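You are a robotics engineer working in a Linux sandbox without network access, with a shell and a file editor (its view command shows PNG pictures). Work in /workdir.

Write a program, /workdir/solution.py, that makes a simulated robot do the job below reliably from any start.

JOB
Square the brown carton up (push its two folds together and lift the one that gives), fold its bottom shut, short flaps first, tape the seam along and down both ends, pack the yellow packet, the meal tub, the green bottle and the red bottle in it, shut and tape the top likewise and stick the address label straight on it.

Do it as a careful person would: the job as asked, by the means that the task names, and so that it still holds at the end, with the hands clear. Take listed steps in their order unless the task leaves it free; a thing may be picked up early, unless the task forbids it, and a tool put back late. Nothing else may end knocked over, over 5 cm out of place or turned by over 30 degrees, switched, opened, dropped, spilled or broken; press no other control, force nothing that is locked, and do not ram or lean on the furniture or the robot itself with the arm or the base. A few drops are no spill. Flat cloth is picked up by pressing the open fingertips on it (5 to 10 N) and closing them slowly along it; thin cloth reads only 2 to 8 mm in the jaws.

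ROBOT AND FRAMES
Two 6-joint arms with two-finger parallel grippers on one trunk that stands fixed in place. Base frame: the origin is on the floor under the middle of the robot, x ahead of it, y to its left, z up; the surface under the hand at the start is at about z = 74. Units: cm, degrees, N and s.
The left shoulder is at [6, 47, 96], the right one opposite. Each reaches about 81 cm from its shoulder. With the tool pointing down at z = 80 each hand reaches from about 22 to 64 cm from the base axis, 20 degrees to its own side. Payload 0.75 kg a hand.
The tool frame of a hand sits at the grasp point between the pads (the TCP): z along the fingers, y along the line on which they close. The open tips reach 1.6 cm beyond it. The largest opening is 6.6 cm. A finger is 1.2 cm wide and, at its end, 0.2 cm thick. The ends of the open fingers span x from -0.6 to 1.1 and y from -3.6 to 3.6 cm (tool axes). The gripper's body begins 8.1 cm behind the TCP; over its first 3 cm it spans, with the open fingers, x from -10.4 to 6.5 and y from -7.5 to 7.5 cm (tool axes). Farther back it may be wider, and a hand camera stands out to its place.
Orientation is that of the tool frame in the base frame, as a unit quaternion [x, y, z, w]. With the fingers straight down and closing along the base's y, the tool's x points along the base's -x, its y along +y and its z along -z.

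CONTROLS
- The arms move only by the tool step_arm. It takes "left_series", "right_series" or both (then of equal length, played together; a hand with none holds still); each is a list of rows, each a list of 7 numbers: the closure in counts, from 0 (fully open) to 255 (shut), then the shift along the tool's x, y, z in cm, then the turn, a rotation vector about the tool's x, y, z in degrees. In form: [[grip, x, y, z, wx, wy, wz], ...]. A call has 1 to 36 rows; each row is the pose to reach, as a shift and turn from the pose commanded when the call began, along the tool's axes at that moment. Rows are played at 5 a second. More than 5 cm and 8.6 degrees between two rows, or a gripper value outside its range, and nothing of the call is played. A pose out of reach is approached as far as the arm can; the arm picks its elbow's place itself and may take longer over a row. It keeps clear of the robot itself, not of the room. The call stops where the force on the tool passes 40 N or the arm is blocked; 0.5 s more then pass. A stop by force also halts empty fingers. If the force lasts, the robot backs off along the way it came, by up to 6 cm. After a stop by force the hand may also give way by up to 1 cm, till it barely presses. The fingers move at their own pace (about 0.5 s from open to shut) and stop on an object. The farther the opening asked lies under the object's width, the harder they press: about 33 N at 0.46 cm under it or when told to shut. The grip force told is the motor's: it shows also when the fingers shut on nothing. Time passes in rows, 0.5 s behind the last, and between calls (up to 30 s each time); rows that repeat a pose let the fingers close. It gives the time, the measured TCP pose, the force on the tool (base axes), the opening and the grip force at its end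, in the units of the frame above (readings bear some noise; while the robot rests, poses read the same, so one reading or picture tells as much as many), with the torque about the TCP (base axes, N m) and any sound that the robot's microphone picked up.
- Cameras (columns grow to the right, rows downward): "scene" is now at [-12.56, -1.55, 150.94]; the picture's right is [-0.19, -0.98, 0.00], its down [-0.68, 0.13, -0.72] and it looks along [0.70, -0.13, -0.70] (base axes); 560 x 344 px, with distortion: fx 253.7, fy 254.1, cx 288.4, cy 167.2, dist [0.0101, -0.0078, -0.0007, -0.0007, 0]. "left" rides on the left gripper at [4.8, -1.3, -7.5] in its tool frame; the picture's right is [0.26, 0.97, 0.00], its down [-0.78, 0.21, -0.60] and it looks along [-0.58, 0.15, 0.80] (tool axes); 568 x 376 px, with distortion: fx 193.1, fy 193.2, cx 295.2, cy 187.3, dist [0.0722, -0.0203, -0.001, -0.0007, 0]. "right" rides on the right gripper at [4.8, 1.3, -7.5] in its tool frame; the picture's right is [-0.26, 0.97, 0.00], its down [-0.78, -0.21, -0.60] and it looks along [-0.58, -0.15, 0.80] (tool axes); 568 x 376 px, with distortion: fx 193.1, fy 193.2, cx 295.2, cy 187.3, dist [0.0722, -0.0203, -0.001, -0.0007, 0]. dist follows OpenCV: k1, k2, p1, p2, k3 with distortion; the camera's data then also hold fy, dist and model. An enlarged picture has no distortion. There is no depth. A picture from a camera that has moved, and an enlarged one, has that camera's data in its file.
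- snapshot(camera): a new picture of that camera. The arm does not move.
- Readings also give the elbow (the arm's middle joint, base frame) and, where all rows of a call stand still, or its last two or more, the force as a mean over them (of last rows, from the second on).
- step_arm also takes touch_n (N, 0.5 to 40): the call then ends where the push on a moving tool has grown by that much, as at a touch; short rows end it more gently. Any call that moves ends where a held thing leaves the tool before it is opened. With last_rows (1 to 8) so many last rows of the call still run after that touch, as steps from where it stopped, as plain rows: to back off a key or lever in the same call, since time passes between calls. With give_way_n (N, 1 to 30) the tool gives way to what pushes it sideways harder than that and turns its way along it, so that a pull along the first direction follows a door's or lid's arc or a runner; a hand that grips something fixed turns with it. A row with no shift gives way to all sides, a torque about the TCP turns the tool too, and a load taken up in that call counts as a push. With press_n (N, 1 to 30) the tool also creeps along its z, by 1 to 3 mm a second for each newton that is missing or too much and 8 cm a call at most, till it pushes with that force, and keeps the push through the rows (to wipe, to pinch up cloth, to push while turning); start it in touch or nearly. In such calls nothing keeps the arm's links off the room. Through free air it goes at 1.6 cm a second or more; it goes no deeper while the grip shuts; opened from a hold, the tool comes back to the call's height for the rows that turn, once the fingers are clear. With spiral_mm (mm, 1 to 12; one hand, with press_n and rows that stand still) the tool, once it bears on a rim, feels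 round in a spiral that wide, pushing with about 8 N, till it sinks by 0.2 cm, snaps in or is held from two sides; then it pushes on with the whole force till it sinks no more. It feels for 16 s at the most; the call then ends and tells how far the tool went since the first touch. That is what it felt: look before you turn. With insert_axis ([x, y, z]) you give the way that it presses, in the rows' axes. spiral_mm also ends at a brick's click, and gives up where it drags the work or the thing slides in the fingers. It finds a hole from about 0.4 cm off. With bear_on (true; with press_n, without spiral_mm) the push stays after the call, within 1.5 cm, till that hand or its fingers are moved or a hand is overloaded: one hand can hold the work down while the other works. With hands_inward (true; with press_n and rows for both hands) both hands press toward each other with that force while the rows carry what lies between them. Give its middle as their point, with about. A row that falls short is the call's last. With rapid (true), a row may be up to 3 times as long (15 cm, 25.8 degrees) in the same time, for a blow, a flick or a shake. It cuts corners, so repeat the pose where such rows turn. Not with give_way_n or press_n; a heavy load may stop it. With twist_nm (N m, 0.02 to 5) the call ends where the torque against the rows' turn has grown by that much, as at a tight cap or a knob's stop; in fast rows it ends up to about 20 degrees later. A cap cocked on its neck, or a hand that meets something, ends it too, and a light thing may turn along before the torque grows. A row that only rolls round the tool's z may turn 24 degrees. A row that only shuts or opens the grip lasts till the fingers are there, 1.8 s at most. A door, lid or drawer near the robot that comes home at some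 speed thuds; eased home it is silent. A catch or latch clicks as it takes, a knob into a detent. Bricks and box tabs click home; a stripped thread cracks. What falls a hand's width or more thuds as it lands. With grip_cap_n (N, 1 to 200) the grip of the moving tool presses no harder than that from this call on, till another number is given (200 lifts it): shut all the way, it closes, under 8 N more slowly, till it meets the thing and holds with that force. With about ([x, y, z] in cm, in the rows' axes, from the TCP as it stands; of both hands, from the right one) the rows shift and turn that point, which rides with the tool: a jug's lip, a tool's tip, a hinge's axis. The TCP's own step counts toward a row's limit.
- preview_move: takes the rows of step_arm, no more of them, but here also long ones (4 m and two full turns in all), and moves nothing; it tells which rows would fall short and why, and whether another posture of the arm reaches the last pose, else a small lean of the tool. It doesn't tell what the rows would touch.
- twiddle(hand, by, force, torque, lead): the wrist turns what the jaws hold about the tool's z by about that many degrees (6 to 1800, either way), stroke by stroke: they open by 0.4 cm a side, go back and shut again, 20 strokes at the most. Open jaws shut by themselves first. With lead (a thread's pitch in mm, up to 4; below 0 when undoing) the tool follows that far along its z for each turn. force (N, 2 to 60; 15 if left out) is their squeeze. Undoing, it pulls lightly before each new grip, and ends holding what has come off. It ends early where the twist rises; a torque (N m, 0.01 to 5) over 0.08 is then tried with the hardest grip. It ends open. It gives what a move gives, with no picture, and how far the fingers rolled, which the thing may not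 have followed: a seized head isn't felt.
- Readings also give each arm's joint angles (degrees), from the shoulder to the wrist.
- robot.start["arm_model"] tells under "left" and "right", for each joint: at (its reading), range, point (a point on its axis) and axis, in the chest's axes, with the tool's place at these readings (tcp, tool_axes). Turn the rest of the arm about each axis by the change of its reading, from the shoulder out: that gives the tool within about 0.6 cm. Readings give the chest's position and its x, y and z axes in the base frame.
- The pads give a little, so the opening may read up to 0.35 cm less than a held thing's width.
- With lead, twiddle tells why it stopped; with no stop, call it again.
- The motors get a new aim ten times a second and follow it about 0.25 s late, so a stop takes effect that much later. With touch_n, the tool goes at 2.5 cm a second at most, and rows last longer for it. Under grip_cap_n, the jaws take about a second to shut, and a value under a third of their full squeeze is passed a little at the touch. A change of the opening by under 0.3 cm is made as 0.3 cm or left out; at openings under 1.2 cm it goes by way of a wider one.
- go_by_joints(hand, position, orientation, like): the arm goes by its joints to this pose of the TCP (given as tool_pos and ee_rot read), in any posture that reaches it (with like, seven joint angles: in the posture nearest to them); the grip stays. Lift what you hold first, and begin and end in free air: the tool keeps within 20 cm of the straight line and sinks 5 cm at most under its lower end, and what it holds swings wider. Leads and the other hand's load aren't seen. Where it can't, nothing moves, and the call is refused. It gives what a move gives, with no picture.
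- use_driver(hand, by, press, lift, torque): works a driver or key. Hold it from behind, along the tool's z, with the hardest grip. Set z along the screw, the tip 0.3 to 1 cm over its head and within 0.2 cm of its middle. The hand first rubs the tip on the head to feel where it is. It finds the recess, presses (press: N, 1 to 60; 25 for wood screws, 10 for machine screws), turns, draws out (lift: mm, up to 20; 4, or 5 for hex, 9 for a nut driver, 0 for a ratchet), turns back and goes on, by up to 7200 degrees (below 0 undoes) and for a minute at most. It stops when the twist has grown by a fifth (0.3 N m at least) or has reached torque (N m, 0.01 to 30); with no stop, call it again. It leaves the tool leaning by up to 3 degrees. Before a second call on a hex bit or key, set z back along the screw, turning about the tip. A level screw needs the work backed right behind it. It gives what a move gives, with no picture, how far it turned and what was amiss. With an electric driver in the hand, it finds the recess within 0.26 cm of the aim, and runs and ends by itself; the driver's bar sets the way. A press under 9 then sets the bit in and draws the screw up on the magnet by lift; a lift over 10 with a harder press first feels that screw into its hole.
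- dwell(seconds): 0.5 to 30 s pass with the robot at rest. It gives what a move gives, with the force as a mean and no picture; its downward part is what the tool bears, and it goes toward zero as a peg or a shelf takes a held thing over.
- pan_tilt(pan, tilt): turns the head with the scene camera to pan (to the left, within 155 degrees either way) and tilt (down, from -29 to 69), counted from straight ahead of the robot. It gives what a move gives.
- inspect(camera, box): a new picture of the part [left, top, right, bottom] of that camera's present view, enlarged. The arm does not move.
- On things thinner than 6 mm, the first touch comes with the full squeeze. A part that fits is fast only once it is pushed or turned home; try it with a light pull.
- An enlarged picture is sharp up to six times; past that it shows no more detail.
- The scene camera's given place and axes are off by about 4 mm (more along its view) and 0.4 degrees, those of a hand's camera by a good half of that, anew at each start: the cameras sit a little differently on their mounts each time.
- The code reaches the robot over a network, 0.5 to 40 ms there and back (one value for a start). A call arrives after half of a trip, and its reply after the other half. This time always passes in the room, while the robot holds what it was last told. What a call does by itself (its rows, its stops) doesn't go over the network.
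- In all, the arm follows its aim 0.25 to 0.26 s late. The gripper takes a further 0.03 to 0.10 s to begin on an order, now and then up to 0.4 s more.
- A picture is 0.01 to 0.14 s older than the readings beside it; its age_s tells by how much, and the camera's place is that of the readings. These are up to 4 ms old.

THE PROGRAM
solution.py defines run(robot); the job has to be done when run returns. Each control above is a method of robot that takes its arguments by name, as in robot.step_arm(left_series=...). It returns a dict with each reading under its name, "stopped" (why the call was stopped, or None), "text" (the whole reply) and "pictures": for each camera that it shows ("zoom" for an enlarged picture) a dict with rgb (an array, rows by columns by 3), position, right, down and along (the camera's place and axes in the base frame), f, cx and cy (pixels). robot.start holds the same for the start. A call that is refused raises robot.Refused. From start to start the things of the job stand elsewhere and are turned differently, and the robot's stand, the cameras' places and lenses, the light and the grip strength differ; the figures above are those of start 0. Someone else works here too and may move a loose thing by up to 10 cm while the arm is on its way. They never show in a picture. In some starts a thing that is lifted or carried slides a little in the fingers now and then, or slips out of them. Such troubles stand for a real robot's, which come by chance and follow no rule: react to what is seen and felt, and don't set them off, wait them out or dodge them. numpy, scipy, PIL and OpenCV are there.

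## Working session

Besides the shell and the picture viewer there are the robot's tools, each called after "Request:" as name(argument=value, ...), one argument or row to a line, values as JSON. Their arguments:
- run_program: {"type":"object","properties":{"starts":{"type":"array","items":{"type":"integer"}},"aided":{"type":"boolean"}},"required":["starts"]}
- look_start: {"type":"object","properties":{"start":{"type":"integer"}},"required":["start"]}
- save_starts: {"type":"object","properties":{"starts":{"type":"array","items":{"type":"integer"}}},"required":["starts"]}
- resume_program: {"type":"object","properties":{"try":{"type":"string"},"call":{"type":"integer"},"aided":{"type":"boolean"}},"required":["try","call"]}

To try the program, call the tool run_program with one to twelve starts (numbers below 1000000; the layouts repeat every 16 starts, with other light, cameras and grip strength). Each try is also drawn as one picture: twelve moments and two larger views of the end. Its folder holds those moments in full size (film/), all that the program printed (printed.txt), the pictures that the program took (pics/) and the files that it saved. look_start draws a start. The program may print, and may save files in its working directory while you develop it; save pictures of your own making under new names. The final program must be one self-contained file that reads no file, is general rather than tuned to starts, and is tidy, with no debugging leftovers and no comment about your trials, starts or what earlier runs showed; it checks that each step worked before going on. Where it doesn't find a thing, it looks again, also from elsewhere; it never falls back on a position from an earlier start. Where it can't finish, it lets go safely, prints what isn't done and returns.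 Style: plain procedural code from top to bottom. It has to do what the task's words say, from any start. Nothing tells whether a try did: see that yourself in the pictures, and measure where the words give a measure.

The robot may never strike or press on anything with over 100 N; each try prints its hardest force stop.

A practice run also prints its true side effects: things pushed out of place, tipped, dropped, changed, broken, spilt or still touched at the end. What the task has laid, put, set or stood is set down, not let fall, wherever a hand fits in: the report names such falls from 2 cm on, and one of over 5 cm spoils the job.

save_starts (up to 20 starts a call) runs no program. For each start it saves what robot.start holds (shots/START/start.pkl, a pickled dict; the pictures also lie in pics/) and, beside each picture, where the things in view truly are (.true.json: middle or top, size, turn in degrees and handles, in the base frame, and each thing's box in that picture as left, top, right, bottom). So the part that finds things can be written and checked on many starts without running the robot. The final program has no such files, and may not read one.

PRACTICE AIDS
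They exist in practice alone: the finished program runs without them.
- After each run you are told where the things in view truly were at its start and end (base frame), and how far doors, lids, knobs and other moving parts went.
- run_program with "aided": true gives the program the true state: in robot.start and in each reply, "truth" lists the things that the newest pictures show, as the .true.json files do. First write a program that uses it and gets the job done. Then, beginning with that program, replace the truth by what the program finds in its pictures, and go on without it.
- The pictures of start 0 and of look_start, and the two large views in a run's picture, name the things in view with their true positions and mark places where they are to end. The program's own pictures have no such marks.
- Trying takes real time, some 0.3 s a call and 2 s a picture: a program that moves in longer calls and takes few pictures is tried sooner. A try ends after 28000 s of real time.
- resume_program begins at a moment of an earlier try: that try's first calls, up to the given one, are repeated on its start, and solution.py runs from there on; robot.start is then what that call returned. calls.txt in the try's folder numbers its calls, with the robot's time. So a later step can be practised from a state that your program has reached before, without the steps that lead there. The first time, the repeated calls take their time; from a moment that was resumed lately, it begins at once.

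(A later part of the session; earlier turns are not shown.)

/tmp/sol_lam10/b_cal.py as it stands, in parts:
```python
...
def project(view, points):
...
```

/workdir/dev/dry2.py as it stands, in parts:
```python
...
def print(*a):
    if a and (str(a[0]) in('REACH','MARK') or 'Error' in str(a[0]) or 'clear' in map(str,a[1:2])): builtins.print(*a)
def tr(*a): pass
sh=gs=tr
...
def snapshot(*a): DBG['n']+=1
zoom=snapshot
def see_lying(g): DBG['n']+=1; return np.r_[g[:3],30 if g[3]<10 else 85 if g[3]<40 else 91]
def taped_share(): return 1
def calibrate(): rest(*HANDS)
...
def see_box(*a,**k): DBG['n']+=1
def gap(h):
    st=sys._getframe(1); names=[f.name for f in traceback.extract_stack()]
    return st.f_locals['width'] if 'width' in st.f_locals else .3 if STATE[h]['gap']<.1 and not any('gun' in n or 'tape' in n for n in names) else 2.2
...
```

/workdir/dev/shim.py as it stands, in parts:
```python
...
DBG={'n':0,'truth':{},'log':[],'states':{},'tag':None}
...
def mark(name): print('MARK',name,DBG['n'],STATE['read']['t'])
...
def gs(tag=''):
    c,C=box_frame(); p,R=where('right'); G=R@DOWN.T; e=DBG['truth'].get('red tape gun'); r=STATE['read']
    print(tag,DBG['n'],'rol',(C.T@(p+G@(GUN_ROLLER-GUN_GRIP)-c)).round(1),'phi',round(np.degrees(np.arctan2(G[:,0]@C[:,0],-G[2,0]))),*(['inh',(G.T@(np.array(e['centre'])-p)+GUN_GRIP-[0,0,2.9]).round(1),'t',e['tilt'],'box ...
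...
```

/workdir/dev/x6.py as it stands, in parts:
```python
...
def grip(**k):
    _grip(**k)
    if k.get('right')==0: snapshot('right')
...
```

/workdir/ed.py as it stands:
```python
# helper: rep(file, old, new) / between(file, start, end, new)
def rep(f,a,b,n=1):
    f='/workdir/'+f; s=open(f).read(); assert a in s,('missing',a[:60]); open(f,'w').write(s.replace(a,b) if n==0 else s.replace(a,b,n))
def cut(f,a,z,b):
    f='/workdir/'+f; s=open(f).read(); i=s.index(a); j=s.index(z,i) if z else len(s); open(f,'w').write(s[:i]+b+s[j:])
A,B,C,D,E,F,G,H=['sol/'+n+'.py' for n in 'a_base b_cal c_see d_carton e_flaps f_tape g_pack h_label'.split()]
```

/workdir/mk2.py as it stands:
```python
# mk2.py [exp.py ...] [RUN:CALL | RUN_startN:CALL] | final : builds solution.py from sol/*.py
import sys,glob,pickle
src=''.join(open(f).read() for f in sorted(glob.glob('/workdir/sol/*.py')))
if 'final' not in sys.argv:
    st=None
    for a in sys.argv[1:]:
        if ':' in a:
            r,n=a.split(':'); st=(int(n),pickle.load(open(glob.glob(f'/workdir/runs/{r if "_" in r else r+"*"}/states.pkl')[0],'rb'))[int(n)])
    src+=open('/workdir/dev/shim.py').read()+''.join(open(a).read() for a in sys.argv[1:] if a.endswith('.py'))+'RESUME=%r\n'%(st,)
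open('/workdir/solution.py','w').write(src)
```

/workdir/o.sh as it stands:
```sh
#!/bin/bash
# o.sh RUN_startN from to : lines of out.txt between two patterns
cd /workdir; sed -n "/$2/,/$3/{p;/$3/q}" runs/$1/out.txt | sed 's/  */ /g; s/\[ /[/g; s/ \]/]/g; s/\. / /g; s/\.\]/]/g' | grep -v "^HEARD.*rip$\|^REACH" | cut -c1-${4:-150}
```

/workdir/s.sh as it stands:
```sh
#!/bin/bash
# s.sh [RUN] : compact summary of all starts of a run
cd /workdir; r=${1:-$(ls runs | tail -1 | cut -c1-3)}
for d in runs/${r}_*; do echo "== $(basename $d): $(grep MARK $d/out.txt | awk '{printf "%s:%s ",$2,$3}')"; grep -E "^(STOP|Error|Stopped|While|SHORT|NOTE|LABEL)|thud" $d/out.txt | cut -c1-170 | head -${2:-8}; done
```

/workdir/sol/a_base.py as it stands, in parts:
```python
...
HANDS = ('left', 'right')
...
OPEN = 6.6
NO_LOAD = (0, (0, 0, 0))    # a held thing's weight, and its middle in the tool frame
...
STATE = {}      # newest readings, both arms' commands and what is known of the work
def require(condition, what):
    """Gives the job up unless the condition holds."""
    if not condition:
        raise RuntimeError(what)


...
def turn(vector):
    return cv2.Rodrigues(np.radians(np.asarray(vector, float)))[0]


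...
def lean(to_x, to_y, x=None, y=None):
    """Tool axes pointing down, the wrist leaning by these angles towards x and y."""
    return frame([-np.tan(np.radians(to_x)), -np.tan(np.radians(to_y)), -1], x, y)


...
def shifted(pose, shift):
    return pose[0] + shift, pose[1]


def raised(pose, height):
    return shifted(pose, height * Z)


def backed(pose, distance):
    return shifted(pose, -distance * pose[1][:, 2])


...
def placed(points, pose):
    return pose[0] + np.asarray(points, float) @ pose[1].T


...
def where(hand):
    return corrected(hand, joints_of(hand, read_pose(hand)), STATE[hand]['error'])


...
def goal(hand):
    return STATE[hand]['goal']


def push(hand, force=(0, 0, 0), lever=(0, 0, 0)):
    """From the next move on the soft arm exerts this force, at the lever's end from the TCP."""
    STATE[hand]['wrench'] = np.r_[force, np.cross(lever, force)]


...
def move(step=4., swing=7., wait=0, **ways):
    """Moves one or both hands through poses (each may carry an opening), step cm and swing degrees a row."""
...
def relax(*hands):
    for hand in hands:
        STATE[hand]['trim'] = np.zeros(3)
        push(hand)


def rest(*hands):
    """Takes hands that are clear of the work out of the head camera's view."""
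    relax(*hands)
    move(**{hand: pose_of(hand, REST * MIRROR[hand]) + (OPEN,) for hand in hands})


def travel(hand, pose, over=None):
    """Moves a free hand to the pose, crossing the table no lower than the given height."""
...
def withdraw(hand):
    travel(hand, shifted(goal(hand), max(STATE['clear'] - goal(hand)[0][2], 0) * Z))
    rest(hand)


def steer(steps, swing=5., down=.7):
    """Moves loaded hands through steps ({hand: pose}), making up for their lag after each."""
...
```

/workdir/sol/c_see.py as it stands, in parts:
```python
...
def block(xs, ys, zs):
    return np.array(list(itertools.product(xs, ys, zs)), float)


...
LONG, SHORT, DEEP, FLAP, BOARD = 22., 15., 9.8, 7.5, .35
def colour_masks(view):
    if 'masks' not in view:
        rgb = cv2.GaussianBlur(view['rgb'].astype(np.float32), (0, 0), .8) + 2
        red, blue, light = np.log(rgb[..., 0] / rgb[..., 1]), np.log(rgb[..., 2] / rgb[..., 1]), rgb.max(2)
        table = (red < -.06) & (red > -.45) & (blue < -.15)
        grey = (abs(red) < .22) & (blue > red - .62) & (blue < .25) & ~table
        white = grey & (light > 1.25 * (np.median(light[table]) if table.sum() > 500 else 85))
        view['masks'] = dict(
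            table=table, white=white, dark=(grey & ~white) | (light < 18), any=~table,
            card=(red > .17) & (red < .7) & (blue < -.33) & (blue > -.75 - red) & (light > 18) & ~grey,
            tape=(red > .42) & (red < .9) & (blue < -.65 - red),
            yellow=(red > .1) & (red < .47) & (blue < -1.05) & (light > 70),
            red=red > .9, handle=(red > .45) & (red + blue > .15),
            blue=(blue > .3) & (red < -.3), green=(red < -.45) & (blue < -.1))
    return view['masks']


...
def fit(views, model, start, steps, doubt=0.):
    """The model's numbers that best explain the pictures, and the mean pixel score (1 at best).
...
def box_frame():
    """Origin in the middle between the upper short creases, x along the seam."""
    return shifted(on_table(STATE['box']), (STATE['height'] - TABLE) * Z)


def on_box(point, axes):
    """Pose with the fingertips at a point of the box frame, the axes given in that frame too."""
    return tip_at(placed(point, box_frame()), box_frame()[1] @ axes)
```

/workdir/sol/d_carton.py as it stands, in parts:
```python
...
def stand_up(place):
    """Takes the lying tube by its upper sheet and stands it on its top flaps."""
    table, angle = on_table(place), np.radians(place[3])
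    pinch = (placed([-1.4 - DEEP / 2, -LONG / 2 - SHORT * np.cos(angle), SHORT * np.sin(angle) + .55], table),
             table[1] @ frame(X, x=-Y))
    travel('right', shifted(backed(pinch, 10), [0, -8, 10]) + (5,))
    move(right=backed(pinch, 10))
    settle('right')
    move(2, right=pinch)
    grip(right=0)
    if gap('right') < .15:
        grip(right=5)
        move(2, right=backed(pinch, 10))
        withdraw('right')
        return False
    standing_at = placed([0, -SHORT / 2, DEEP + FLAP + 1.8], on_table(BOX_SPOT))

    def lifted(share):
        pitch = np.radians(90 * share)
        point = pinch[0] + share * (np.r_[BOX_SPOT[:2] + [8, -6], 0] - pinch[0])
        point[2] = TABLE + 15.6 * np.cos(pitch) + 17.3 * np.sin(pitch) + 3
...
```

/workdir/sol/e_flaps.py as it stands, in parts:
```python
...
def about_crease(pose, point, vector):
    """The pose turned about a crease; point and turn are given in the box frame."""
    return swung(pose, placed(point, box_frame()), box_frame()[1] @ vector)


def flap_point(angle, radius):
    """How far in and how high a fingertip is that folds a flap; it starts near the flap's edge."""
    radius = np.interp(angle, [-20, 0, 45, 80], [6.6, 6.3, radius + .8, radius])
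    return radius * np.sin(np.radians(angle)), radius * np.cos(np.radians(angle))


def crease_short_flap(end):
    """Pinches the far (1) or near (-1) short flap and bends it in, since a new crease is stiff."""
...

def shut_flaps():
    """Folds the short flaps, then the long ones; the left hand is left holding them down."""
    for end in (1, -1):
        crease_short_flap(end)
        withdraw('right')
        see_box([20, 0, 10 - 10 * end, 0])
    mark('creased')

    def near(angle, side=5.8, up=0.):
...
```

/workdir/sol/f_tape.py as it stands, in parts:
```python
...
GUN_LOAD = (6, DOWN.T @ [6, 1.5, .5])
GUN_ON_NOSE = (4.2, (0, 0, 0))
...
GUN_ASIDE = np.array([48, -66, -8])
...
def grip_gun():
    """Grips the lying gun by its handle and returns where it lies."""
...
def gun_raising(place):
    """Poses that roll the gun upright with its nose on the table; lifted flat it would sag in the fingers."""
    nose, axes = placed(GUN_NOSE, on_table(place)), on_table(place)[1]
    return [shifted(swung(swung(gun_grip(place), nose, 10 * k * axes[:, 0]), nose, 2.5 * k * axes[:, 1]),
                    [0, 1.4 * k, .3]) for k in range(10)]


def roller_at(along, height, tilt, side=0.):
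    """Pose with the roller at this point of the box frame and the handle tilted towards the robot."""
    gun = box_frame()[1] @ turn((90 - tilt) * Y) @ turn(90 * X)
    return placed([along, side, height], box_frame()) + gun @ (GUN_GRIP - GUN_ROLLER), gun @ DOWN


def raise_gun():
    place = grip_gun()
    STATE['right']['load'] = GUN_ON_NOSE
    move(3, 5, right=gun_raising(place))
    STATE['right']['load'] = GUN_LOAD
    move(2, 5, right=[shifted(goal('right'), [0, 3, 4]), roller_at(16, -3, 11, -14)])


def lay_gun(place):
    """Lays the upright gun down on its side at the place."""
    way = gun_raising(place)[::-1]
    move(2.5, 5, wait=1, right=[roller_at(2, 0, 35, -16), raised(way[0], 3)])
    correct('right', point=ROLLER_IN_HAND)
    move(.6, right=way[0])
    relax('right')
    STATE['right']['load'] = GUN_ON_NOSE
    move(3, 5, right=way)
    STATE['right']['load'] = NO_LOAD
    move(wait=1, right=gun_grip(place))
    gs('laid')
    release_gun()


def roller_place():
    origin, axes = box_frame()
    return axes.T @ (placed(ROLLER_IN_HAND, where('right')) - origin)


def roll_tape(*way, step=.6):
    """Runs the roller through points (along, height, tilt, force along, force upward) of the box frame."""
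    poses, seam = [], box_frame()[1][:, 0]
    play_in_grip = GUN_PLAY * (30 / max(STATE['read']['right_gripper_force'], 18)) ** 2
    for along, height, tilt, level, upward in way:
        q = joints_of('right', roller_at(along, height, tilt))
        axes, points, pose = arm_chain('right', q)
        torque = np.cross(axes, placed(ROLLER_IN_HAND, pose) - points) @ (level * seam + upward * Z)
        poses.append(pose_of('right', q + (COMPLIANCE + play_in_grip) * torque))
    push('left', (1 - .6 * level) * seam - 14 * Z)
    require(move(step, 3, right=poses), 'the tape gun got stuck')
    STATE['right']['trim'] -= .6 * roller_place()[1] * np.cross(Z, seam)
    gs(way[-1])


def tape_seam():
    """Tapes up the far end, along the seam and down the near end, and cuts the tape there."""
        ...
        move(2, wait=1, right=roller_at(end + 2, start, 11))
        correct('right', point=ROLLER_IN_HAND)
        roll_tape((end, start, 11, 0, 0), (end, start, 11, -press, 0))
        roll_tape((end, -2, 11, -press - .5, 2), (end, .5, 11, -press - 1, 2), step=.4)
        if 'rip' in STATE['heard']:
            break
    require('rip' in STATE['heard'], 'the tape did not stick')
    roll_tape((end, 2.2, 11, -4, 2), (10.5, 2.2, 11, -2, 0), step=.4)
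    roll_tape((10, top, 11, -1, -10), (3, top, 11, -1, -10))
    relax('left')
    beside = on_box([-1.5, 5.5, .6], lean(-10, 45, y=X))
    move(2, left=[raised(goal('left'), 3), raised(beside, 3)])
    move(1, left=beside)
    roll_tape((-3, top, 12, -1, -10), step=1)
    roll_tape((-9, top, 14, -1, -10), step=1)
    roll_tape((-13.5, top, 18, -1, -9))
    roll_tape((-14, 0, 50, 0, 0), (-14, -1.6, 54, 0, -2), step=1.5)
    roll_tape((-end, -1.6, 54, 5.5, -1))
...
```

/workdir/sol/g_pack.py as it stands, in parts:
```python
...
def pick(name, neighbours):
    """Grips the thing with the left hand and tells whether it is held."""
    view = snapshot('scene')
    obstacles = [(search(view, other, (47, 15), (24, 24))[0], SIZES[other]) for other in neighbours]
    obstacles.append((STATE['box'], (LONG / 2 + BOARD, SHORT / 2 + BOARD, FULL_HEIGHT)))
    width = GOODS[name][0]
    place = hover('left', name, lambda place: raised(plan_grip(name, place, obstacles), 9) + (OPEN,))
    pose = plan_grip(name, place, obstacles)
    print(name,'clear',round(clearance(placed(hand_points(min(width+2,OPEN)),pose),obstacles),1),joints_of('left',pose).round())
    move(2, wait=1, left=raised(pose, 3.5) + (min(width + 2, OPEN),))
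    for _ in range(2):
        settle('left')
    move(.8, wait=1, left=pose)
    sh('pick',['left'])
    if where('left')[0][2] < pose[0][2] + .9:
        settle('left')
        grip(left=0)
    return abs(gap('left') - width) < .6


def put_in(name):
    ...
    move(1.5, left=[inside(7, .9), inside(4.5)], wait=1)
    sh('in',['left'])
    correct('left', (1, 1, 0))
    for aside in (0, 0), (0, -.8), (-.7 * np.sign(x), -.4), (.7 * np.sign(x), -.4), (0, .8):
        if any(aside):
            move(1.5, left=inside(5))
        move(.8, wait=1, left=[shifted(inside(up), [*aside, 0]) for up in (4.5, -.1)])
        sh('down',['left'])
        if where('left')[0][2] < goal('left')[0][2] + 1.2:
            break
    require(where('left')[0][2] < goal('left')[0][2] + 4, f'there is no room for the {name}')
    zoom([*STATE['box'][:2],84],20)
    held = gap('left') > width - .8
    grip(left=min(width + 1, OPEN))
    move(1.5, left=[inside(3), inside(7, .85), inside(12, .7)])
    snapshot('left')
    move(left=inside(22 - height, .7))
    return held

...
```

View /workdir/pics/m.png

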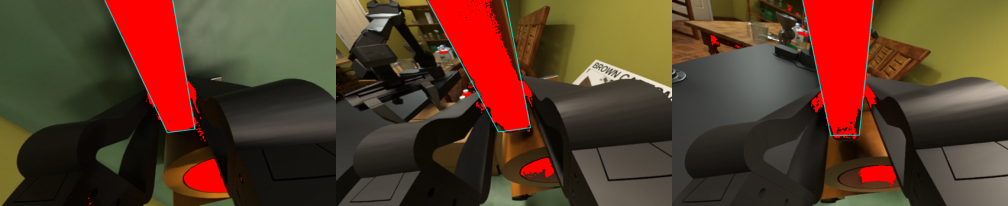

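```bash
cd /workdir && ./o.sh 074_start9 "MARK gun" "MARK" | cut -d')' -f2 | cut -c1-110| head -6; sed -n '/MARK gun/,+5p' runs/074_start9/out.txt | cut -d')' -f2 | tr -s ' '; python3 - <<'E'
exec(open('ed.py').read())
rep(C,"handle=(red > .45) & (red + blue > .15),","handle=(red > .9) | ((red > .45) & (red + blue > .15)),")
rep(D,"""    travel('right', shifted(backed(pinch, 10), [0, -8, 10]) + (5,))
    move(right=backed(pinch, 10))""","""    travel('right', shifted(backed(pinch, 9.5), [0, -8, 10]) + (5,))
    move(right=backed(pinch, 9.5))""")
rep(D,"move(2, right=backed(pinch, 10))","move(2, right=backed(pinch, 9.5))")
cut(F,"def raise_gun():","def lay_gun","")
rep(F,"def roller_place():",'''def gun_is_seated():
    """Whether the hand's camera sees the handle where it belongs between the fingers."""
    def handle(numbers):
        points = block((-2, 9), (-1.05, 1.05), (-2, 1)) @ turn([0, 4, numbers[3]]).T
        return [('handle', placed(points + numbers[:3], where('right')))]

    slide, score = fit([snapshot('right')], handle, np.zeros(4), [1, .2, 1, 5])
    print('NOTE gun', DBG['n'], slide, round(score, 2)); gs('NOTE')
    return score > .5 and abs(slide[0]) < 2 and abs(slide[2]) < 1.1


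def raise_gun():
    """Brings the gun upright beside the carton; if it has slid in the fingers, it is gripped anew."""
    for _ in range(4):
        place = grip_gun()
        STATE['right']['load'] = GUN_ON_NOSE
        move(3, 5, right=gun_raising(place))
        STATE['right']['load'] = GUN_LOAD
        move(2, 5, right=[shifted(goal('right'), [0, 3, 4]), roller_at(16, -3, 11, -14)])
        if gap('right') < 1:
            STATE['right']['load'] = NO_LOAD
            withdraw('right')
        elif gun_is_seated():
            return
        else:
            lay_gun(GUN_ASIDE)
    require(False, 'the tape gun does not stay in the fingers')


def roller_place():''')
cut(F,"def taped_share","",'''def sees_tape(view, points):
    """For points of the box frame on the seam's line, whether they are more orange than the card beside them."""
    rgb = cv2.GaussianBlur(view['rgb'].astype(np.float32), (0, 0), 1.5) + 2
    pixels = project(view, placed(points + block((0,), (0, -5.5, 5.5), (0,))[:, None], box_frame()))
    tints = cv2.remap(np.log(rgb[..., 0] / rgb[..., 2]), pixels.astype(np.float32), None, cv2.INTER_LINEAR)
    print('NOTE tint', DBG['n'], (10 * (tints[0] - tints[1:].min(0))).round().astype(int))
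    return tints[0] - tints[1:].min(0) > .35


def is_taped():
    """Looks for the tape along the seam and down the near end, and with the right hand down the far end."""
    view = zoom(placed([-3, 0, -2], box_frame()), 24)
    top = sees_tape(view, block(range(-10, 11, 2), (0,), (.6,)))
    near = sees_tape(view, block((-LONG / 2 - BOARD,), (0,), (-1.5, -2.5, -3.5)))
    travel('right', on_box([20, -15, 0], lean(0, -48, x=Y)) + (OPEN,))
    far = sees_tape(snapshot('right'), block((LONG / 2 + BOARD,), (0,), (-1.5, -2.5, -3.5)))
    withdraw('right')
    return top.mean() > .8 and near.all() and far.all()


def seal():
    """Folds the upper flaps shut and tapes them; after its last use the gun goes back where it was found."""
    shut_flaps()
    mark('shut')
    for attempt in range(3):
        if attempt:
            travel('left', left_flap(88, 3) + (OPEN,))
            hold_flaps_down()
        raise_gun()
        mark('gun')
        tape_seam()
        lay_gun(STATE['gun home'] if STATE['taped'] else GUN_ASIDE)
        see_box([90] * 4)
        mark('taped')
        if is_taped():
            STATE['taped'] += 1
            return
    require(False, 'the tape does not cover the seam')


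''')
# flaps: module-level poses, checks
s=open(E).read()
i=s.index("def shut_flaps")
s=s[:i]+'''def near_flap(angle, side=5.8, up=0.):
    inward, height = flap_point(angle, 4.5)
    return on_box([inward - LONG / 2, side, height + up], lean(-55, 0, x=-X))


def far_flap(angle, side=2.5, up=0.):
    inward, height = flap_point(angle, 4.5)
    slants = [np.interp(angle, [0, 40, 80], course) for course in ([-5, -18, -8], [-30, -12, -12])]
    return on_box([LONG / 2 - inward, side, height + up], lean(*slants, x=-Y))


def right_flap(angle, up=0.):
    inward, height = flap_point(angle, 5.3)
    return on_box([1.5, inward - SHORT / 2, height + .4 + up], lean(15, -20, x=-Y))


def left_flap(angle, up=0., back=0.):
    inward, height = flap_point(angle, 5)
    return on_box([-5 - back, SHORT / 2 - inward - 2.7, height + .4 + up], lean(-40, 30, x=[-1, .7, 0]))


def is_down(hand, slack=2.):
    return where(hand)[0][2] < goal(hand)[0][2] + slack


def fold_short_flaps():
    """Presses the near flap down with the left hand and the far one with the right hand."""
    for end in (1, -1):
        crease_short_flap(end)
        withdraw('right')
        see_box([20, 0, 10 - 10 * end, 0])
    mark('creased')
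    angles = range(0, 96, 5)
    for _ in range(3):
        move(left=near_flap(-20, up=4) + (OPEN,), right=far_flap(-20, up=3) + (0,))
        steer([dict(left=near_flap(-5), right=far_flap(-5))])
        move(left=list(map(near_flap, angles)), right=list(map(far_flap, angles)))
        sh('95'); tr()
        move(1, right=far_flap(95, .8))
        if all(map(is_down, HANDS)):
            see_box([90, 0, 85, 0])
            return
        move(2, left=near_flap(40, up=8), right=far_flap(40, up=8))
        rest(*HANDS)
        see_box([35, 0, 35, 0])
    require(False, 'the short flaps do not go down')


def hold_flaps_down():
    move(1, left=left_flap(88))
    push('left', -9 * Z)
    move(left=left_flap(88))
    sh('held'); tr()
    require(is_down('left'), 'the left flap does not go down')


def shut_flaps():
    """Folds the short flaps, then the long ones; the left hand is left holding them down.

    Pinched and half folded by the left hand, the left flap keeps both short flaps down
    while the right hand folds the right flap over them.
    """
    fold_short_flaps()
    move(.3, wait=2, left=near_flap(93, (SHORT + BOARD) / 2) + (0,))
    corner = goal('left')
    push('left', -5 * Z)
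    move(left=[about_crease(corner, [0, SHORT / 2, .4], angle * X) for angle in range(4, 49, 4)])
    sh('48'); tr()
    relax('right')
    move(right=[far_flap(60, -1, 8), right_flap(-28, 4) + (5,)])
    see_box([90, 45, 85, 0])
    move(2, right=right_flap(-25))
    hold = where('left')[0], goal('left')[1]
    steer([dict(left=hold, right=right_flap(angle)) for angle in (-8, 0, 10, 20, 30, 40, 50, 62, 75, 88)])
    push('right', -7 * Z)
    move(right=right_flap(88))
    require(is_down('right'), 'the right flap does not go down')
    see_box([90, 45, 90, 90])
    corner = where('left')[0], goal('left')[1]
    relax('left')
    move(left=[about_crease(corner, [0, SHORT / 2, .4], -angle * X) for angle in range(4, 29, 4)])
    grip(left=3.5)
    move(1.5, left=backed(goal('left'), 11))
    move(left=left_flap(-20, 6, 10) + (OPEN,))
    see_box([90, 22, 90, 90])
    move(left=[left_flap(5, 5), left_flap(5)])
    steer([dict(left=left_flap(angle)) for angle in (20, 35, 50, 65, 80, 88)])
    hold_flaps_down()
    relax('right')
    move(2, right=raised(where('right'), 6))
    withdraw('right')
    see_box([90] * 4)


'''
open(E,'w').write(s)
rep(G,"if where('left')[0][2] < pose[0][2] + .9:","if is_down('left', .9):")
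rep(G,"if where('left')[0][2] < goal('left')[0][2] + 1.2:","if is_down('left', 1.2):")
rep(G,"require(where('left')[0][2] < goal('left')[0][2] + 4,","require(is_down('left', 4),")
E
python3 mk2.py && python3 dev/dry2.py 2>&1 | tail -20 | cut -c1-200
```

```text
MARK gun 177 354.4
MARK gun 177 354.4
 179 rol [ 9.7 -0.2 -3.6] phi 3 inh [ 0.8 1.2 -1.7] t 90 box [0.4 0.1 0. ] F [12 3 -7] T -0.88 g 2.33 rip
HEARD 180 rip, rip
 180 rol [ 9.6 -0.3 0.3] phi 3 inh [ 0.8 1.3 -1.7] t 90 box [0.4 0.1 0. ] F [ 5 0 -9] T -0.79 g 2.33 rip, rip
 181 rol [10. -0.2 2.3] phi 9 inh [ 1.1 1. -1.7] t 90 box [0.4 0.1 0. ] F [14 6 -2] T -0.34 g 2.24 
HEARD 182 rip, rip
MARK calibrate 1 0.0
MARK slide_gun 14 0.0
CLEAR 20 ['erect_carton:845', 'square_up:795', 'open_carton:741', 'send_rows:221'] hands 99 table -0.4
CLEAR 21 ['erect_carton:845', 'square_up:795', 'open_carton:741', 'send_rows:221'] hands 99 table -0.9
CLEAR 23 ['erect_carton:845', 'square_up:795', 'open_carton:744', 'send_rows:221'] hands 99 table -1.0
CLEAR 28 ['erect_carton:845', 'square_up:797', 'overbend_walls:770', 'send_rows:221'] hands 99 table -0.4
CLEAR 29 ['erect_carton:845', 'square_up:797', 'overbend_walls:772', 'roll:762', 'send_rows:221'] hands 99 table -0.6
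CLEAR 30 ['erect_carton:845', 'square_up:797', 'overbend_walls:773', 'roll:762', 'send_rows:221'] hands 99 table -0.6
CLEAR 43 ['erect_carton:845', 'square_up:797', 'overbend_walls:770', 'send_rows:221'] hands 99 table -0.4
CLEAR 44 ['erect_carton:845', 'square_up:797', 'overbend_walls:772', 'roll:762', 'send_rows:221'] hands 99 table -0.6
CLEAR 45 ['erect_carton:845', 'square_up:797', 'overbend_walls:773', 'roll:762', 'send_rows:221'] hands 99 table -0.6
MARK square 56 0.0
MARK erect_carton 68 0.0
MARK creased 88 0.0
MARK shut 128 0.0
Error [] TypeError: catching classes that do not inherit from BaseException is not allowed
```

```bash
cd /workdir && grep -h "^(10.5, 2.2" runs/0[67]*/out.txt | sed -E 's/.*inh (\[[^]]*\]).*T ([-0-9.]+) g ([0-9.]+).*/\1 \2 \3/' | tr -s ' ' | tr '\n' ';'; cat dev/dry2.py | cut -c1-220
```

```text
[0. 0.4 0.2] 0.17 2.19;[ 0.2 0.5 -0.1] 0.13 2.19;[ 0.2 0.4 -1.5] 0.18 2.16;[ 0.5 0.5 -0.2] 0.1 2.18;[0.1 0.2 0.5] 0.11 2.18;[ 0. 0.5 -0.3] 0.18 2.18;[ 0.2 0.6 -0.3] 0.14 2.18;[ 0.2 -0.2 -0.3] 0.16 2.18;[ 0.4 -0.3 0.1] 0.15 2.19;[ 0.3 0. -0.3] 0.14 2.17;[ 0.6 0. -0.1] 0.13 2.17;[ 0.2 0.1 -0.3] 0.25 2.18;[ 0.1 -0.1 -0.5] 0.2 2.18;[ 1.1 1. -1.7] -0.34 2.24;[ 0.7 -0.3 0. ] 0.2 2.19;# kinematic dry run of solution.py (new stack)
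import os,builtins,sys; src=open('/workdir/solution.py').read(); os.makedirs('/tmp/dry',exist_ok=True); os.chdir('/tmp/dry')
exec(src)
def print(*a):
    if a and (str(a[0]) in('REACH','MARK') or 'Error' in str(a[0]) or 'clear' in map(str,a[1:2])): builtins.print(*a)
def tr(*a): pass
sh=gs=tr
PL={'tape gun':[48.8,-66,-10],'flat carton':[44,-7,0],'label':[58,18,0],'yellow packet':[48,30,70],'meal tub':[40,18,0],'green bottle':[48,22,0],'red bottle':[52,12,0]}
def find(n): return np.array(PL[n],float)
def search(v,n,*a): return find(n),1
def snapshot(*a): DBG['n']+=1
zoom=snapshot
def see_lying(g): DBG['n']+=1; return np.r_[g[:3],30 if g[3]<10 else 85 if g[3]<40 else 91]
def taped_share(): return 1
def calibrate(): rest(*HANDS)
lb=tr
def see_label(*a): return np.zeros(3)
def see_box(*a,**k): DBG['n']+=1
def gap(h):
    st=sys._getframe(1); names=[f.name for f in traceback.extract_stack()]
    return st.f_locals['width'] if 'width' in st.f_locals else .3 if STATE[h]['gap']<.1 and not any('gun' in n or 'tape' in n for n in names) else 2.2
if sys.argv[1:]:
    import json; L=json.load(open('/workdir/dev/layouts.json'))[sys.argv[1]]; PL.update(L); PL['label']=np.add(L['address label'],[0,0,90])
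def bx(x,y,z): return np.stack(np.meshgrid(*[np.linspace(*r,int(abs(r[1]-r[0])/1.)+2) for r in(x,y,z)]),-1).reshape(-1,3)
def cloud(g):
    P=[bx((-3,3),(-6,6),(-10,-8.1)),bx((-10.4,-6),(-2.2,2.2),(-13,-10)),bx((-6,3),(-2.5,2.5),(-16,-12)),bx((-2.5,2.5),(-3,3),(-22,-10)),bx((4.5,6.5),(-2,2),(-9.5,-7.5))]
    for t in np.linspace(0,1,10):
        for s in(1,-1): P.append(bx((-.4-2.6*t,.9+2.1*t),(s*g/2,s*(g/2+.3+3.5*t)),(1.6-9*t,1.6-9*t)))
    return np.vstack(P)
class Fake:
    start=pickle.load(open('/workdir/shots/0/start.pkl','rb'))
    def __getattr__(s,name):
        def f(**kw):
            r=dict(STATE['read'],stopped=None,text='',truth=None,heard='rip'); P={}
            if name!='step_arm': return r
            for h in HANDS:
                p,R=pose_of(h,STATE[h]['sent'])
                P[h]=[(p+R@w[1:4],R@turn(w[4:]),w[0]) for w in kw[h+'_series']]
                r[h+'_tool_pos']=P[h][-1][0]; r[h+'_ee_rot']=Rotation.from_matrix(P[h][-1][1]).as_quat()
            d=zm=99
            for i in range(len(P[h])-1,-1,-3):
                Q=[placed(cloud(6.6*(1-P[h][i][2]/255)),corrected(h,joints_of(h,P[h][i]),STATE[h]['error'])) for h in HANDS]
                d=min(d,cKDTree(Q[0]).query(Q[1],distance_upper_bound=5)[0].min()); zm=min(zm,np.vstack(Q)[:,2].min()-74)
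            if d<2.5 or zm<-.3: builtins.print('CLEAR',DBG['n']+1,[f'{f.name}:{f.lineno}' for f in traceback.extract_stack() if f.name not in('play','move','run','main','<module>','call','f')],'hands',round(d,1),'table',
            return r
        return f
run(Fake())
```

```bash
cd /workdir && python3 - <<'E'
exec(open('ed.py').read())
rep(F,"""    roll_tape((10, top, 11, -1, -10), (3, top, 11, -1, -10))
""","""    for _ in range(3):
        if roller_is_caught():
            STATE['right']['trim'] += Z
            roll_tape((10.5, 2.2, 11, -2, 0))
    require(not roller_is_caught(), 'the tape gun is caught at the far edge')
    roll_tape((10, top, 11, -1, -10), (3, top, 11, -1, -10))
""")
rep(F,"def roll_tape(","""def roller_is_caught():
    return box_frame()[1][:, 1] @ STATE['read']['right_wrist_torque'] < -.15


def roll_tape(""")
rep('dev/dry2.py',"def taped_share(): return 1","def sees_tape(*a): return np.ones(3,bool)\ndef gun_is_seated(): return True")
rep('dev/dry2.py',"class Fake:","class Fake:\n    Refused=KeyboardInterrupt")
rep('s.sh',"|NOTE|","|")
E
python3 mk2.py && python3 dev/dry2.py 2>&1 | tail -n +12 | sed "s/'send_rows:221'//" | cut -c1-150
```

```text
MARK square 56 0.0
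MARK erect_carton 68 0.0
MARK creased 88 0.0
MARK shut 128 0.0
MARK gun 136 0.0
MARK taped 165 0.0
MARK seal 170 0.0
MARK turn_over 184 0.0
MARK spread 201 0.0
yellow packet clear 3.8 [-13.  39.  94. -26.  53. 114.]
meal tub clear 4.4 [-46.  29. 112.  30.  25. -61.]
green bottle clear 1.7 [-40.  26. 110.  59.  26. -89.]
red bottle clear 0.7 [-39.  57.  42.   4.  81. -99.]
MARK packed 282 0.0
MARK pack 297 0.0
MARK creased 317 0.0
MARK shut 357 0.0
MARK gun 365 0.0
CLEAR 371 ['seal:1178', 'tape_seam:1128', ] hands 1.9 table 13.2
MARK taped 394 0.0
MARK seal 399 0.0
MARK stick_label 423 0.0
```

Request:
run_program(
  starts=[10,11,15,14,9,7],
  aided=true,
)

```text
start 10: the program ran to its end; ended at 421 s after 211 calls; force stops 0; side effects: none; picture: runs/076_start10/film.png
truly, at the start (base frame, cm): yellow packet middle [47.2, 32.0, 75.7], turned 40.0 degrees; brown carton inside top [45.3, -4.0, 81.8], turned -90.0 degrees; meal tub middle [33.6, 28.9, 76.2], turned -23.0 degrees; green bottle middle [43.5, 13.2, 78.2], turned -60.0 degrees; red bottle middle [36.0, 18.2, 78.2], turned -110.0 degrees; address label middle [61.0, 17.0, 81.5], turned -90.0 degrees; brown carton front bottom flap middle [40.9, -4.0, 74.2], turned to 0.0 degrees (shut 90.0, open 0.0); brown carton left bottom flap middle [41.3, -0.5, 74.8], turned to 0.0 degrees (shut 90.0, open 0.0); brown carton back bottom flap middle [40.9, -19.0, 75.1], turned to 0.0 degrees (shut 90.0, open 0.0); brown carton left wall middle [50.0, -0.5, 74.8], turned to 2.0 degrees (shut 90.0, open 0.0); brown carton back wall middle [50.0, -19.0, 75.1], turned to 178.0 degrees (shut 90.0, open 0.0); brown carton left top flap middle [58.7, -0.5, 74.8], turned to 0.0 degrees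 (shut 90.0, open 0.0); brown carton front top flap middle [59.1, -4.0, 74.2], turned to 0.0 degrees (shut 90.0, open 0.0); brown carton back top flap middle [59.1, -19.0, 75.1], turned to 0.0 degrees (shut 90.0, open 0.0); label feeder middle [63.6, 17.0, 77.7], turned -90.0 degrees; red tape gun middle [51.4, -42.1, 76.9], turned 10.0 degrees
truly, at the end (base frame, cm): brown carton middle [64.7, -6.8, 89.5], turned -141.0 degrees; yellow packet middle [47.2, 32.0, 75.7], turned 40.0 degrees; brown carton inside top [67.7, -10.4, 81.9], turned -141.0 degrees; meal tub middle [33.6, 28.9, 76.2], turned -23.0 degrees; green bottle middle [43.5, 13.2, 78.2], turned -60.0 degrees; red bottle middle [36.0, 18.2, 78.2], turned -110.0 degrees; address label middle [61.0, 17.0, 81.5], turned -90.0 degrees; red tape gun middle [53.4, -40.8, 76.9], turned 9.0 degrees
truly, parts that move: brown carton front bottom flap turns from 90 (shut) to 0 (open) degrees: 0 at the start, -0.1 to 90.3 on the way, 49.6 at the end; brown carton left bottom flap turns from 90 (shut) to 0 (open) degrees: 0 at the start, 0 to 111.5 on the way, 89.4 at the end; brown carton back bottom flap turns from 90 (shut) to 0 (open) degrees: 0 at the start, -1.9 to 90.3 on the way, 42.8 at the end; brown carton left wall turns from 90 (shut) to 0 (open) degrees: 2 at the start, 2 to 135 on the way, 88 at the end; brown carton back wall turns from 90 (shut) to 0 (open) degrees: 178 at the start, 45 to 178 on the way, 90.2 at the end; brown carton left top flap turns from 90 (shut) to 0 (open) degrees: 0 at the start, 0 to 1.3 on the way, 1.3 at the end; brown carton front top flap turns from 90 (shut) to 0 (open) degrees: 0 at the start, -0.1 to 5.5 on the way, 0.3 at the end; brown carton back top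 flap turns from 90 (shut) to 0 (open) degrees: 0 at the start, -1.1 to 4.3 on the way, 4.3 at the end

start 11: the program ran to its end; ended at 847 s after 443 calls; force stops 0; side effects: none; picture: runs/076_start11/film.png
truly, at the start (base frame, cm): brown carton middle [51.1, -4.7, 74.2], turned -90.0 degrees; yellow packet middle [46.5, 26.9, 75.7], turned 21.0 degrees; brown carton inside top [46.4, -4.7, 81.8], turned -90.0 degrees; meal tub middle [58.1, 27.5, 76.2], turned -96.0 degrees; green bottle middle [39.0, 17.2, 78.2], turned -126.0 degrees; red bottle middle [37.7, 28.5, 78.2], turned -130.0 degrees; address label middle [61.0, 17.0, 81.5], turned -90.0 degrees; brown carton left bottom flap middle [42.4, -1.2, 74.8], turned to 0.0 degrees (shut 90.0, open 0.0); brown carton front bottom flap middle [42.0, -4.7, 74.2], turned to 0.0 degrees (shut 90.0, open 0.0); brown carton back bottom flap middle [41.9, -19.7, 75.1], turned to 0.0 degrees (shut 90.0, open 0.0); brown carton left wall middle [51.1, -1.2, 74.8], turned to 2.0 degrees (shut 90.0, open 0.0); label feeder middle [63.6, 17.0, 77.7], turned -90.0 degrees; brown carton back wall middle [51.1, -19.7, 75.1], turned to 178.0 degrees (shut 90.0, open 0.0); brown carton left top flap middle [59.9, -1.2, 74.8], turned to 0.0 degrees (shut 90.0, open 0.0); brown carton front top flap middle [60.2, -4.8, 74.2], turned to 0.0 degrees (shut 90.0, open 0.0)
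truly, at the end (base frame, cm): brown carton middle [42.0, 3.7, 79.5], turned -29.0 degrees; yellow packet middle [39.0, -6.9, 76.3], turned 72.0 degrees; brown carton inside top [38.3, -3.1, 74.8], turned -29.0 degrees; meal tub middle [34.0, -5.2, 76.9], turned -160.0 degrees; red bottle middle [30.0, -0.3, 79.0], turned 98.0 degrees; address label middle [61.0, 17.0, 81.5], turned -90.0 degrees; red tape gun middle [54.2, -40.5, 76.9], turned 12.0 degrees
truly, parts that move: brown carton left bottom flap turns from 90 (shut) to 0 (open) degrees: 0 at the start, 0 to 91 on the way, 89.7 at the end; brown carton front bottom flap turns from 90 (shut) to 0 (open) degrees: 0 at the start, 0 to 90.3 on the way, 90 at the end; brown carton back bottom flap turns from 90 (shut) to 0 (open) degrees: 0 at the start, -1 to 90.4 on the way, 90 at the end; brown carton left wall turns from 90 (shut) to 0 (open) degrees: 2 at the start, 2 to 135 on the way, 89.2 at the end; brown carton back wall turns from 90 (shut) to 0 (open) degrees: 178 at the start, 45 to 178 on the way, 90.8 at the end; brown carton left top flap turns from 90 (shut) to 0 (open) degrees: 0 at the start, -1.6 to 95.6 on the way, 87.6 at the end; brown carton front top flap turns from 90 (shut) to 0 (open) degrees: 0 at the start, -0.2 to 90.3 on the way, 52 at the end; brown carton right bottom flap turns from 90 (shut) to 0 (open) degrees: -0 at the start, -0.5 to 92.6 on the way, 89.7 at the end

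start 15: the program ran to its end; ended at 863 s after 453 calls; force stops 0; side effects: none; picture: runs/076_start15/film.png
truly, at the start (base frame, cm): brown carton middle [50.8, -5.6, 74.2], turned -84.0 degrees; yellow packet middle [38.3, 28.9, 75.7], turned -51.0 degrees; brown carton inside top [46.1, -6.1, 81.8], turned -84.0 degrees; meal tub middle [46.3, 12.1, 76.2], turned -60.0 degrees; green bottle middle [36.9, 11.6, 78.2], turned -28.0 degrees; red bottle middle [49.8, 22.6, 78.2], turned 156.0 degrees; address label middle [60.2, 23.0, 81.5], turned -87.0 degrees; brown carton front bottom flap middle [41.7, -6.6, 74.2], turned to 0.0 degrees (shut 90.0, open 0.0); brown carton left bottom flap middle [41.8, -3.0, 74.8], turned to 0.0 degrees (shut 90.0, open 0.0); brown carton back bottom flap middle [43.2, -21.5, 75.1], turned to 0.0 degrees (shut 90.0, open 0.0); brown carton left wall middle [50.5, -2.2, 74.8], turned to 2.0 degrees (shut 90.0, open 0.0); brown carton back wall middle [52.3, -20.6, 75.1], turned to 178.0 degrees (shut 90.0, open 0.0); brown carton left top flap middle [59.2, -1.3, 74.8], turned to 0.0 degrees (shut 90.0, open 0.0); brown carton front top flap middle [59.9, -4.7, 74.2], turned to 0.0 degrees (shut 90.0, open 0.0); brown carton back top flap middle [61.4, -19.6, 75.1], turned to 0.0 degrees (shut 90.0, open 0.0); label feeder middle [62.8, 23.2, 77.7], turned -87.0 degrees
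truly, at the end (base frame, cm): brown carton middle [45.2, -1.4, 79.5], turned -5.0 degrees; yellow packet middle [46.8, -12.5, 76.3], turned 94.0 degrees; meal tub middle [41.6, -12.5, 76.9], turned 10.0 degrees; red bottle middle [36.1, -9.3, 79.0], turned -47.0 degrees; address label middle [60.2, 23.0, 81.5], turned -87.0 degrees; red tape gun middle [57.1, -44.1, 76.9], turned -3.0 degrees
truly, parts that move: brown carton front bottom flap turns from 90 (shut) to 0 (open) degrees: 0 at the start, 0 to 90.3 on the way, 90 at the end; brown carton left bottom flap turns from 90 (shut) to 0 (open) degrees: 0 at the start, 0 to 112.3 on the way, 89.7 at the end; brown carton back bottom flap turns from 90 (shut) to 0 (open) degrees: 0 at the start, 0 to 90.3 on the way, 90 at the end; brown carton left wall turns from 90 (shut) to 0 (open) degrees: 2 at the start, 2 to 135 on the way, 89.1 at the end; brown carton back wall turns from 90 (shut) to 0 (open) degrees: 178 at the start, 45 to 178 on the way, 90.9 at the end; brown carton left top flap turns from 90 (shut) to 0 (open) degrees: 0 at the start, -0.2 to 100 on the way, 89.9 at the end; brown carton front top flap turns from 90 (shut) to 0 (open) degrees: 0 at the start, -1.2 to 90.3 on the way, 90.2 at the end; brown carton back top flap turns from 90 (shut) to 0 (open) degrees: 0 at the start, -40.5 to 90.3 on the way, 90.1 at the end

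start 14: the program ran to its end; ended at 356 s after 171 calls; force stops 0; side effects: none; picture: runs/076_start14/film.png
truly, at the start (base frame, cm): brown carton middle [50.0, -4.0, 74.2], turned -90.0 degrees; yellow packet middle [51.1, 12.9, 75.7], turned -40.0 degrees; brown carton inside top [45.3, -4.0, 81.8], turned -90.0 degrees; meal tub middle [34.1, 16.1, 76.2], turned -94.0 degrees; green bottle middle [50.1, 21.9, 78.2], turned 104.0 degrees; red bottle middle [42.2, 32.7, 78.2], turned -29.0 degrees; address label middle [61.0, 17.0, 81.5], turned -90.0 degrees; brown carton back bottom flap middle [40.9, -19.0, 75.1], turned to 0.0 degrees (shut 90.0, open 0.0); brown carton front bottom flap middle [40.9, -4.0, 74.2], turned to 0.0 degrees (shut 90.0, open 0.0); brown carton left bottom flap middle [41.3, -0.5, 74.8], turned to 0.0 degrees (shut 90.0, open 0.0); brown carton back wall middle [50.0, -19.0, 75.1], turned to 178.0 degrees (shut 90.0, open 0.0); brown carton left wall middle [50.0, -0.5, 74.8], turned to 2.0 degrees (shut 90.0, open 0.0); brown carton back top flap middle [59.1, -19.0, 75.1], turned to 0.0 degrees (shut 90.0, open 0.0); brown carton front top flap middle [59.1, -4.0, 74.2], turned to 0.0 degrees (shut 90.0, open 0.0); brown carton left top flap middle [58.7, -0.5, 74.8], turned to 0.0 degrees (shut 90.0, open 0.0); label feeder middle [63.6, 17.0, 77.7], turned -90.0 degrees
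truly, at the end (base frame, cm): brown carton middle [44.2, -4.9, 86.9], turned 166.0 degrees; yellow packet middle [51.1, 12.9, 75.7], turned -40.0 degrees; brown carton inside top [42.3, -12.3, 91.6], turned 166.0 degrees; meal tub middle [34.1, 16.1, 76.2], turned -94.0 degrees; green bottle middle [50.1, 21.9, 78.2], turned 104.0 degrees; red bottle middle [42.2, 32.7, 78.2], turned -29.0 degrees; address label middle [61.0, 17.0, 81.5], turned -90.0 degrees; brown carton back bottom flap middle [40.5, -19.9, 96.0], turned to -1.4 degrees (shut 90.0, open 0.0); red tape gun middle [51.2, -42.5, 76.9], turned 10.0 degrees; brown carton back wall middle [40.6, -19.8, 86.9], turned to 89.7 degrees (shut 90.0, open 0.0)
truly, parts that move: brown carton back bottom flap turns from 90 (shut) to 0 (open) degrees: 0 at the start, -1.5 to 0.7 on the way, -1.4 at the end; brown carton front bottom flap turns from 90 (shut) to 0 (open) degrees: 0 at the start, 0 to 0.1 on the way, 0.1 at the end; brown carton left bottom flap turns from 90 (shut) to 0 (open) degrees: 0 at the start, -0.6 to 68.4 on the way, 36.2 at the end; brown carton back wall turns from 90 (shut) to 0 (open) degrees: 178 at the start, 45 to 178 on the way, 89.7 at the end; brown carton left wall turns from 90 (shut) to 0 (open) degrees: 2 at the start, 2 to 135 on the way, 90.3 at the end; brown carton back top flap turns from 90 (shut) to 0 (open) degrees: 0 at the start, 0 to 1.6 on the way, 1.6 at the end; brown carton front top flap turns from 90 (shut) to 0 (open) degrees: 0 at the start, 0 to 1.8 on the way, 0.1 at the end; brown carton left top flap turns from 90 (shut) to 0 (open) degrees: 0 at the start, 0 to 0 on the way, -0 at the end

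start 9: the program ran to its end; ended at 407 s after 203 calls; force stops 1, the hardest at 40 N; side effects: none; picture: runs/076_start9/film.png
truly, at the start (base frame, cm): brown carton middle [42.6, -6.6, 74.2], turned -91.0 degrees; yellow packet middle [49.4, 27.8, 75.7], turned 153.0 degrees; brown carton inside top [37.8, -6.5, 81.8], turned -91.0 degrees; meal tub middle [37.8, 10.5, 76.2], turned 93.0 degrees; green bottle middle [32.1, 19.9, 78.2], turned -101.0 degrees; red bottle middle [33.6, 29.4, 78.2], turned -154.0 degrees; address label middle [46.9, 15.3, 81.5], turned -85.0 degrees; brown carton left bottom flap middle [33.9, -2.9, 74.8], turned to 0.0 degrees (shut 90.0, open 0.0); brown carton front bottom flap middle [33.4, -6.4, 74.2], turned to 0.0 degrees (shut 90.0, open 0.0); brown carton left wall middle [42.6, -3.1, 74.8], turned to 2.0 degrees (shut 90.0, open 0.0); brown carton back bottom flap middle [33.0, -21.4, 75.1], turned to 0.0 degrees (shut 90.0, open 0.0); brown carton back wall middle [42.2, -21.6, 75.1], turned to 178.0 degrees (shut 90.0, open 0.0); brown carton left top flap middle [51.4, -3.3, 74.8], turned to 0.0 degrees (shut 90.0, open 0.0); brown carton front top flap middle [51.7, -6.8, 74.2], turned to 0.0 degrees (shut 90.0, open 0.0); brown carton back top flap middle [51.3, -21.8, 75.1], turned to 0.0 degrees (shut 90.0, open 0.0); label feeder middle [49.5, 15.5, 77.7], turned -85.0 degrees
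truly, at the end (base frame, cm): brown carton middle [43.2, -2.4, 86.9], turned 173.0 degrees; yellow packet middle [49.4, 27.8, 75.7], turned 153.0 degrees; brown carton inside top [42.2, -10.0, 91.6], turned 173.0 degrees; meal tub middle [37.8, 10.5, 76.2], turned 93.0 degrees; green bottle middle [32.1, 19.9, 78.2], turned -101.0 degrees; red bottle middle [33.6, 29.4, 78.2], turned -154.0 degrees; address label middle [46.6, 15.9, 81.5], turned -89.0 degrees; red tape gun middle [55.4, -40.3, 76.9], turned 39.0 degrees; brown carton back wall middle [41.0, -17.6, 86.9], turned to 91.2 degrees (shut 90.0, open 0.0); brown carton back bottom flap middle [41.3, -14.6, 94.5], turned to 52.4 degrees (shut 90.0, open 0.0)
truly, parts that move: brown carton left bottom flap turns from 90 (shut) to 0 (open) degrees: 0 at the start, 0 to 92.6 on the way, 88 at the end; brown carton front bottom flap turns from 90 (shut) to 0 (open) degrees: 0 at the start, 0 to 90.3 on the way, 52.1 at the end; brown carton left wall turns from 90 (shut) to 0 (open) degrees: 2 at the start, 2 to 135 on the way, 88.8 at the end; brown carton back bottom flap turns from 90 (shut) to 0 (open) degrees: 0 at the start, 0 to 90.3 on the way, 52.4 at the end; brown carton back wall turns from 90 (shut) to 0 (open) degrees: 178 at the start, 45 to 178 on the way, 91.2 at the end; brown carton left top flap turns from 90 (shut) to 0 (open) degrees: 0 at the start, 0 to 0 on the way, -0 at the end; brown carton front top flap turns from 90 (shut) to 0 (open) degrees: 0 at the start, -0.4 to 5.5 on the way, 0.3 at the end; brown carton back top flap turns from 90 (shut) to 0 (open) degrees: 0 at the start, 0 to 3 on the way, 2.7 at the end

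start 7: the program ran to its end; ended at 920 s after 469 calls; force stops 0; side effects: none; picture: runs/076_start7/film.png
truly, at the start (base frame, cm): yellow packet middle [56.8, 30.1, 75.7], turned 31.0 degrees; brown carton inside top [45.3, -4.0, 81.8], turned -90.0 degrees; meal tub middle [50.5, 15.0, 76.2], turned -90.0 degrees; green bottle middle [39.9, 20.0, 78.2], turned 118.0 degrees; red bottle middle [39.1, 31.3, 78.2], turned -18.0 degrees; address label middle [61.0, 17.0, 81.5], turned -90.0 degrees; brown carton front bottom flap middle [40.9, -4.0, 74.2], turned to 0.0 degrees (shut 90.0, open 0.0); brown carton left bottom flap middle [41.3, -0.5, 74.8], turned to 0.0 degrees (shut 90.0, open 0.0); brown carton back bottom flap middle [40.9, -19.0, 75.1], turned to 0.0 degrees (shut 90.0, open 0.0); brown carton left wall middle [50.0, -0.5, 74.8], turned to 2.0 degrees (shut 90.0, open 0.0); brown carton back wall middle [50.0, -19.0, 75.1], turned to 178.0 degrees (shut 90.0, open 0.0); brown carton left top flap middle [58.7, -0.5, 74.8], turned to 0.0 degrees (shut 90.0, open 0.0); brown carton front top flap middle [59.1, -4.0, 74.2], turned to 0.0 degrees (shut 90.0, open 0.0); brown carton back top flap middle [59.1, -19.0, 75.1], turned to 0.0 degrees (shut 90.0, open 0.0); label feeder middle [63.6, 17.0, 77.7], turned -90.0 degrees
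truly, at the end (base frame, cm): brown carton middle [43.9, -0.9, 79.5], turned -7.0 degrees; address label middle [43.7, -5.2, 85.0], turned -97.0 degrees; red tape gun middle [51.8, -41.2, 76.9], turned 11.0 degrees
truly, parts that move: brown carton front bottom flap turns from 90 (shut) to 0 (open) degrees: 0 at the start, 0 to 90.3 on the way, 90 at the end; brown carton left bottom flap turns from 90 (shut) to 0 (open) degrees: 0 at the start, 0 to 93 on the way, 89.7 at the end; brown carton back bottom flap turns from 90 (shut) to 0 (open) degrees: 0 at the start, 0 to 90.3 on the way, 90 at the end; brown carton left wall turns from 90 (shut) to 0 (open) degrees: 2 at the start, 2 to 135 on the way, 89 at the end; brown carton back wall turns from 90 (shut) to 0 (open) degrees: 178 at the start, 45 to 178 on the way, 91 at the end; brown carton left top flap turns from 90 (shut) to 0 (open) degrees: 0 at the start, 0 to 97.5 on the way, 89.9 at the end; brown carton front top flap turns from 90 (shut) to 0 (open) degrees: 0 at the start, -0.7 to 90.3 on the way, 90.2 at the end; brown carton back top flap turns from 90 (shut) to 0 (open) degrees: 0 at the start, -40.2 to 90.3 on the way, 90 at the end
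```

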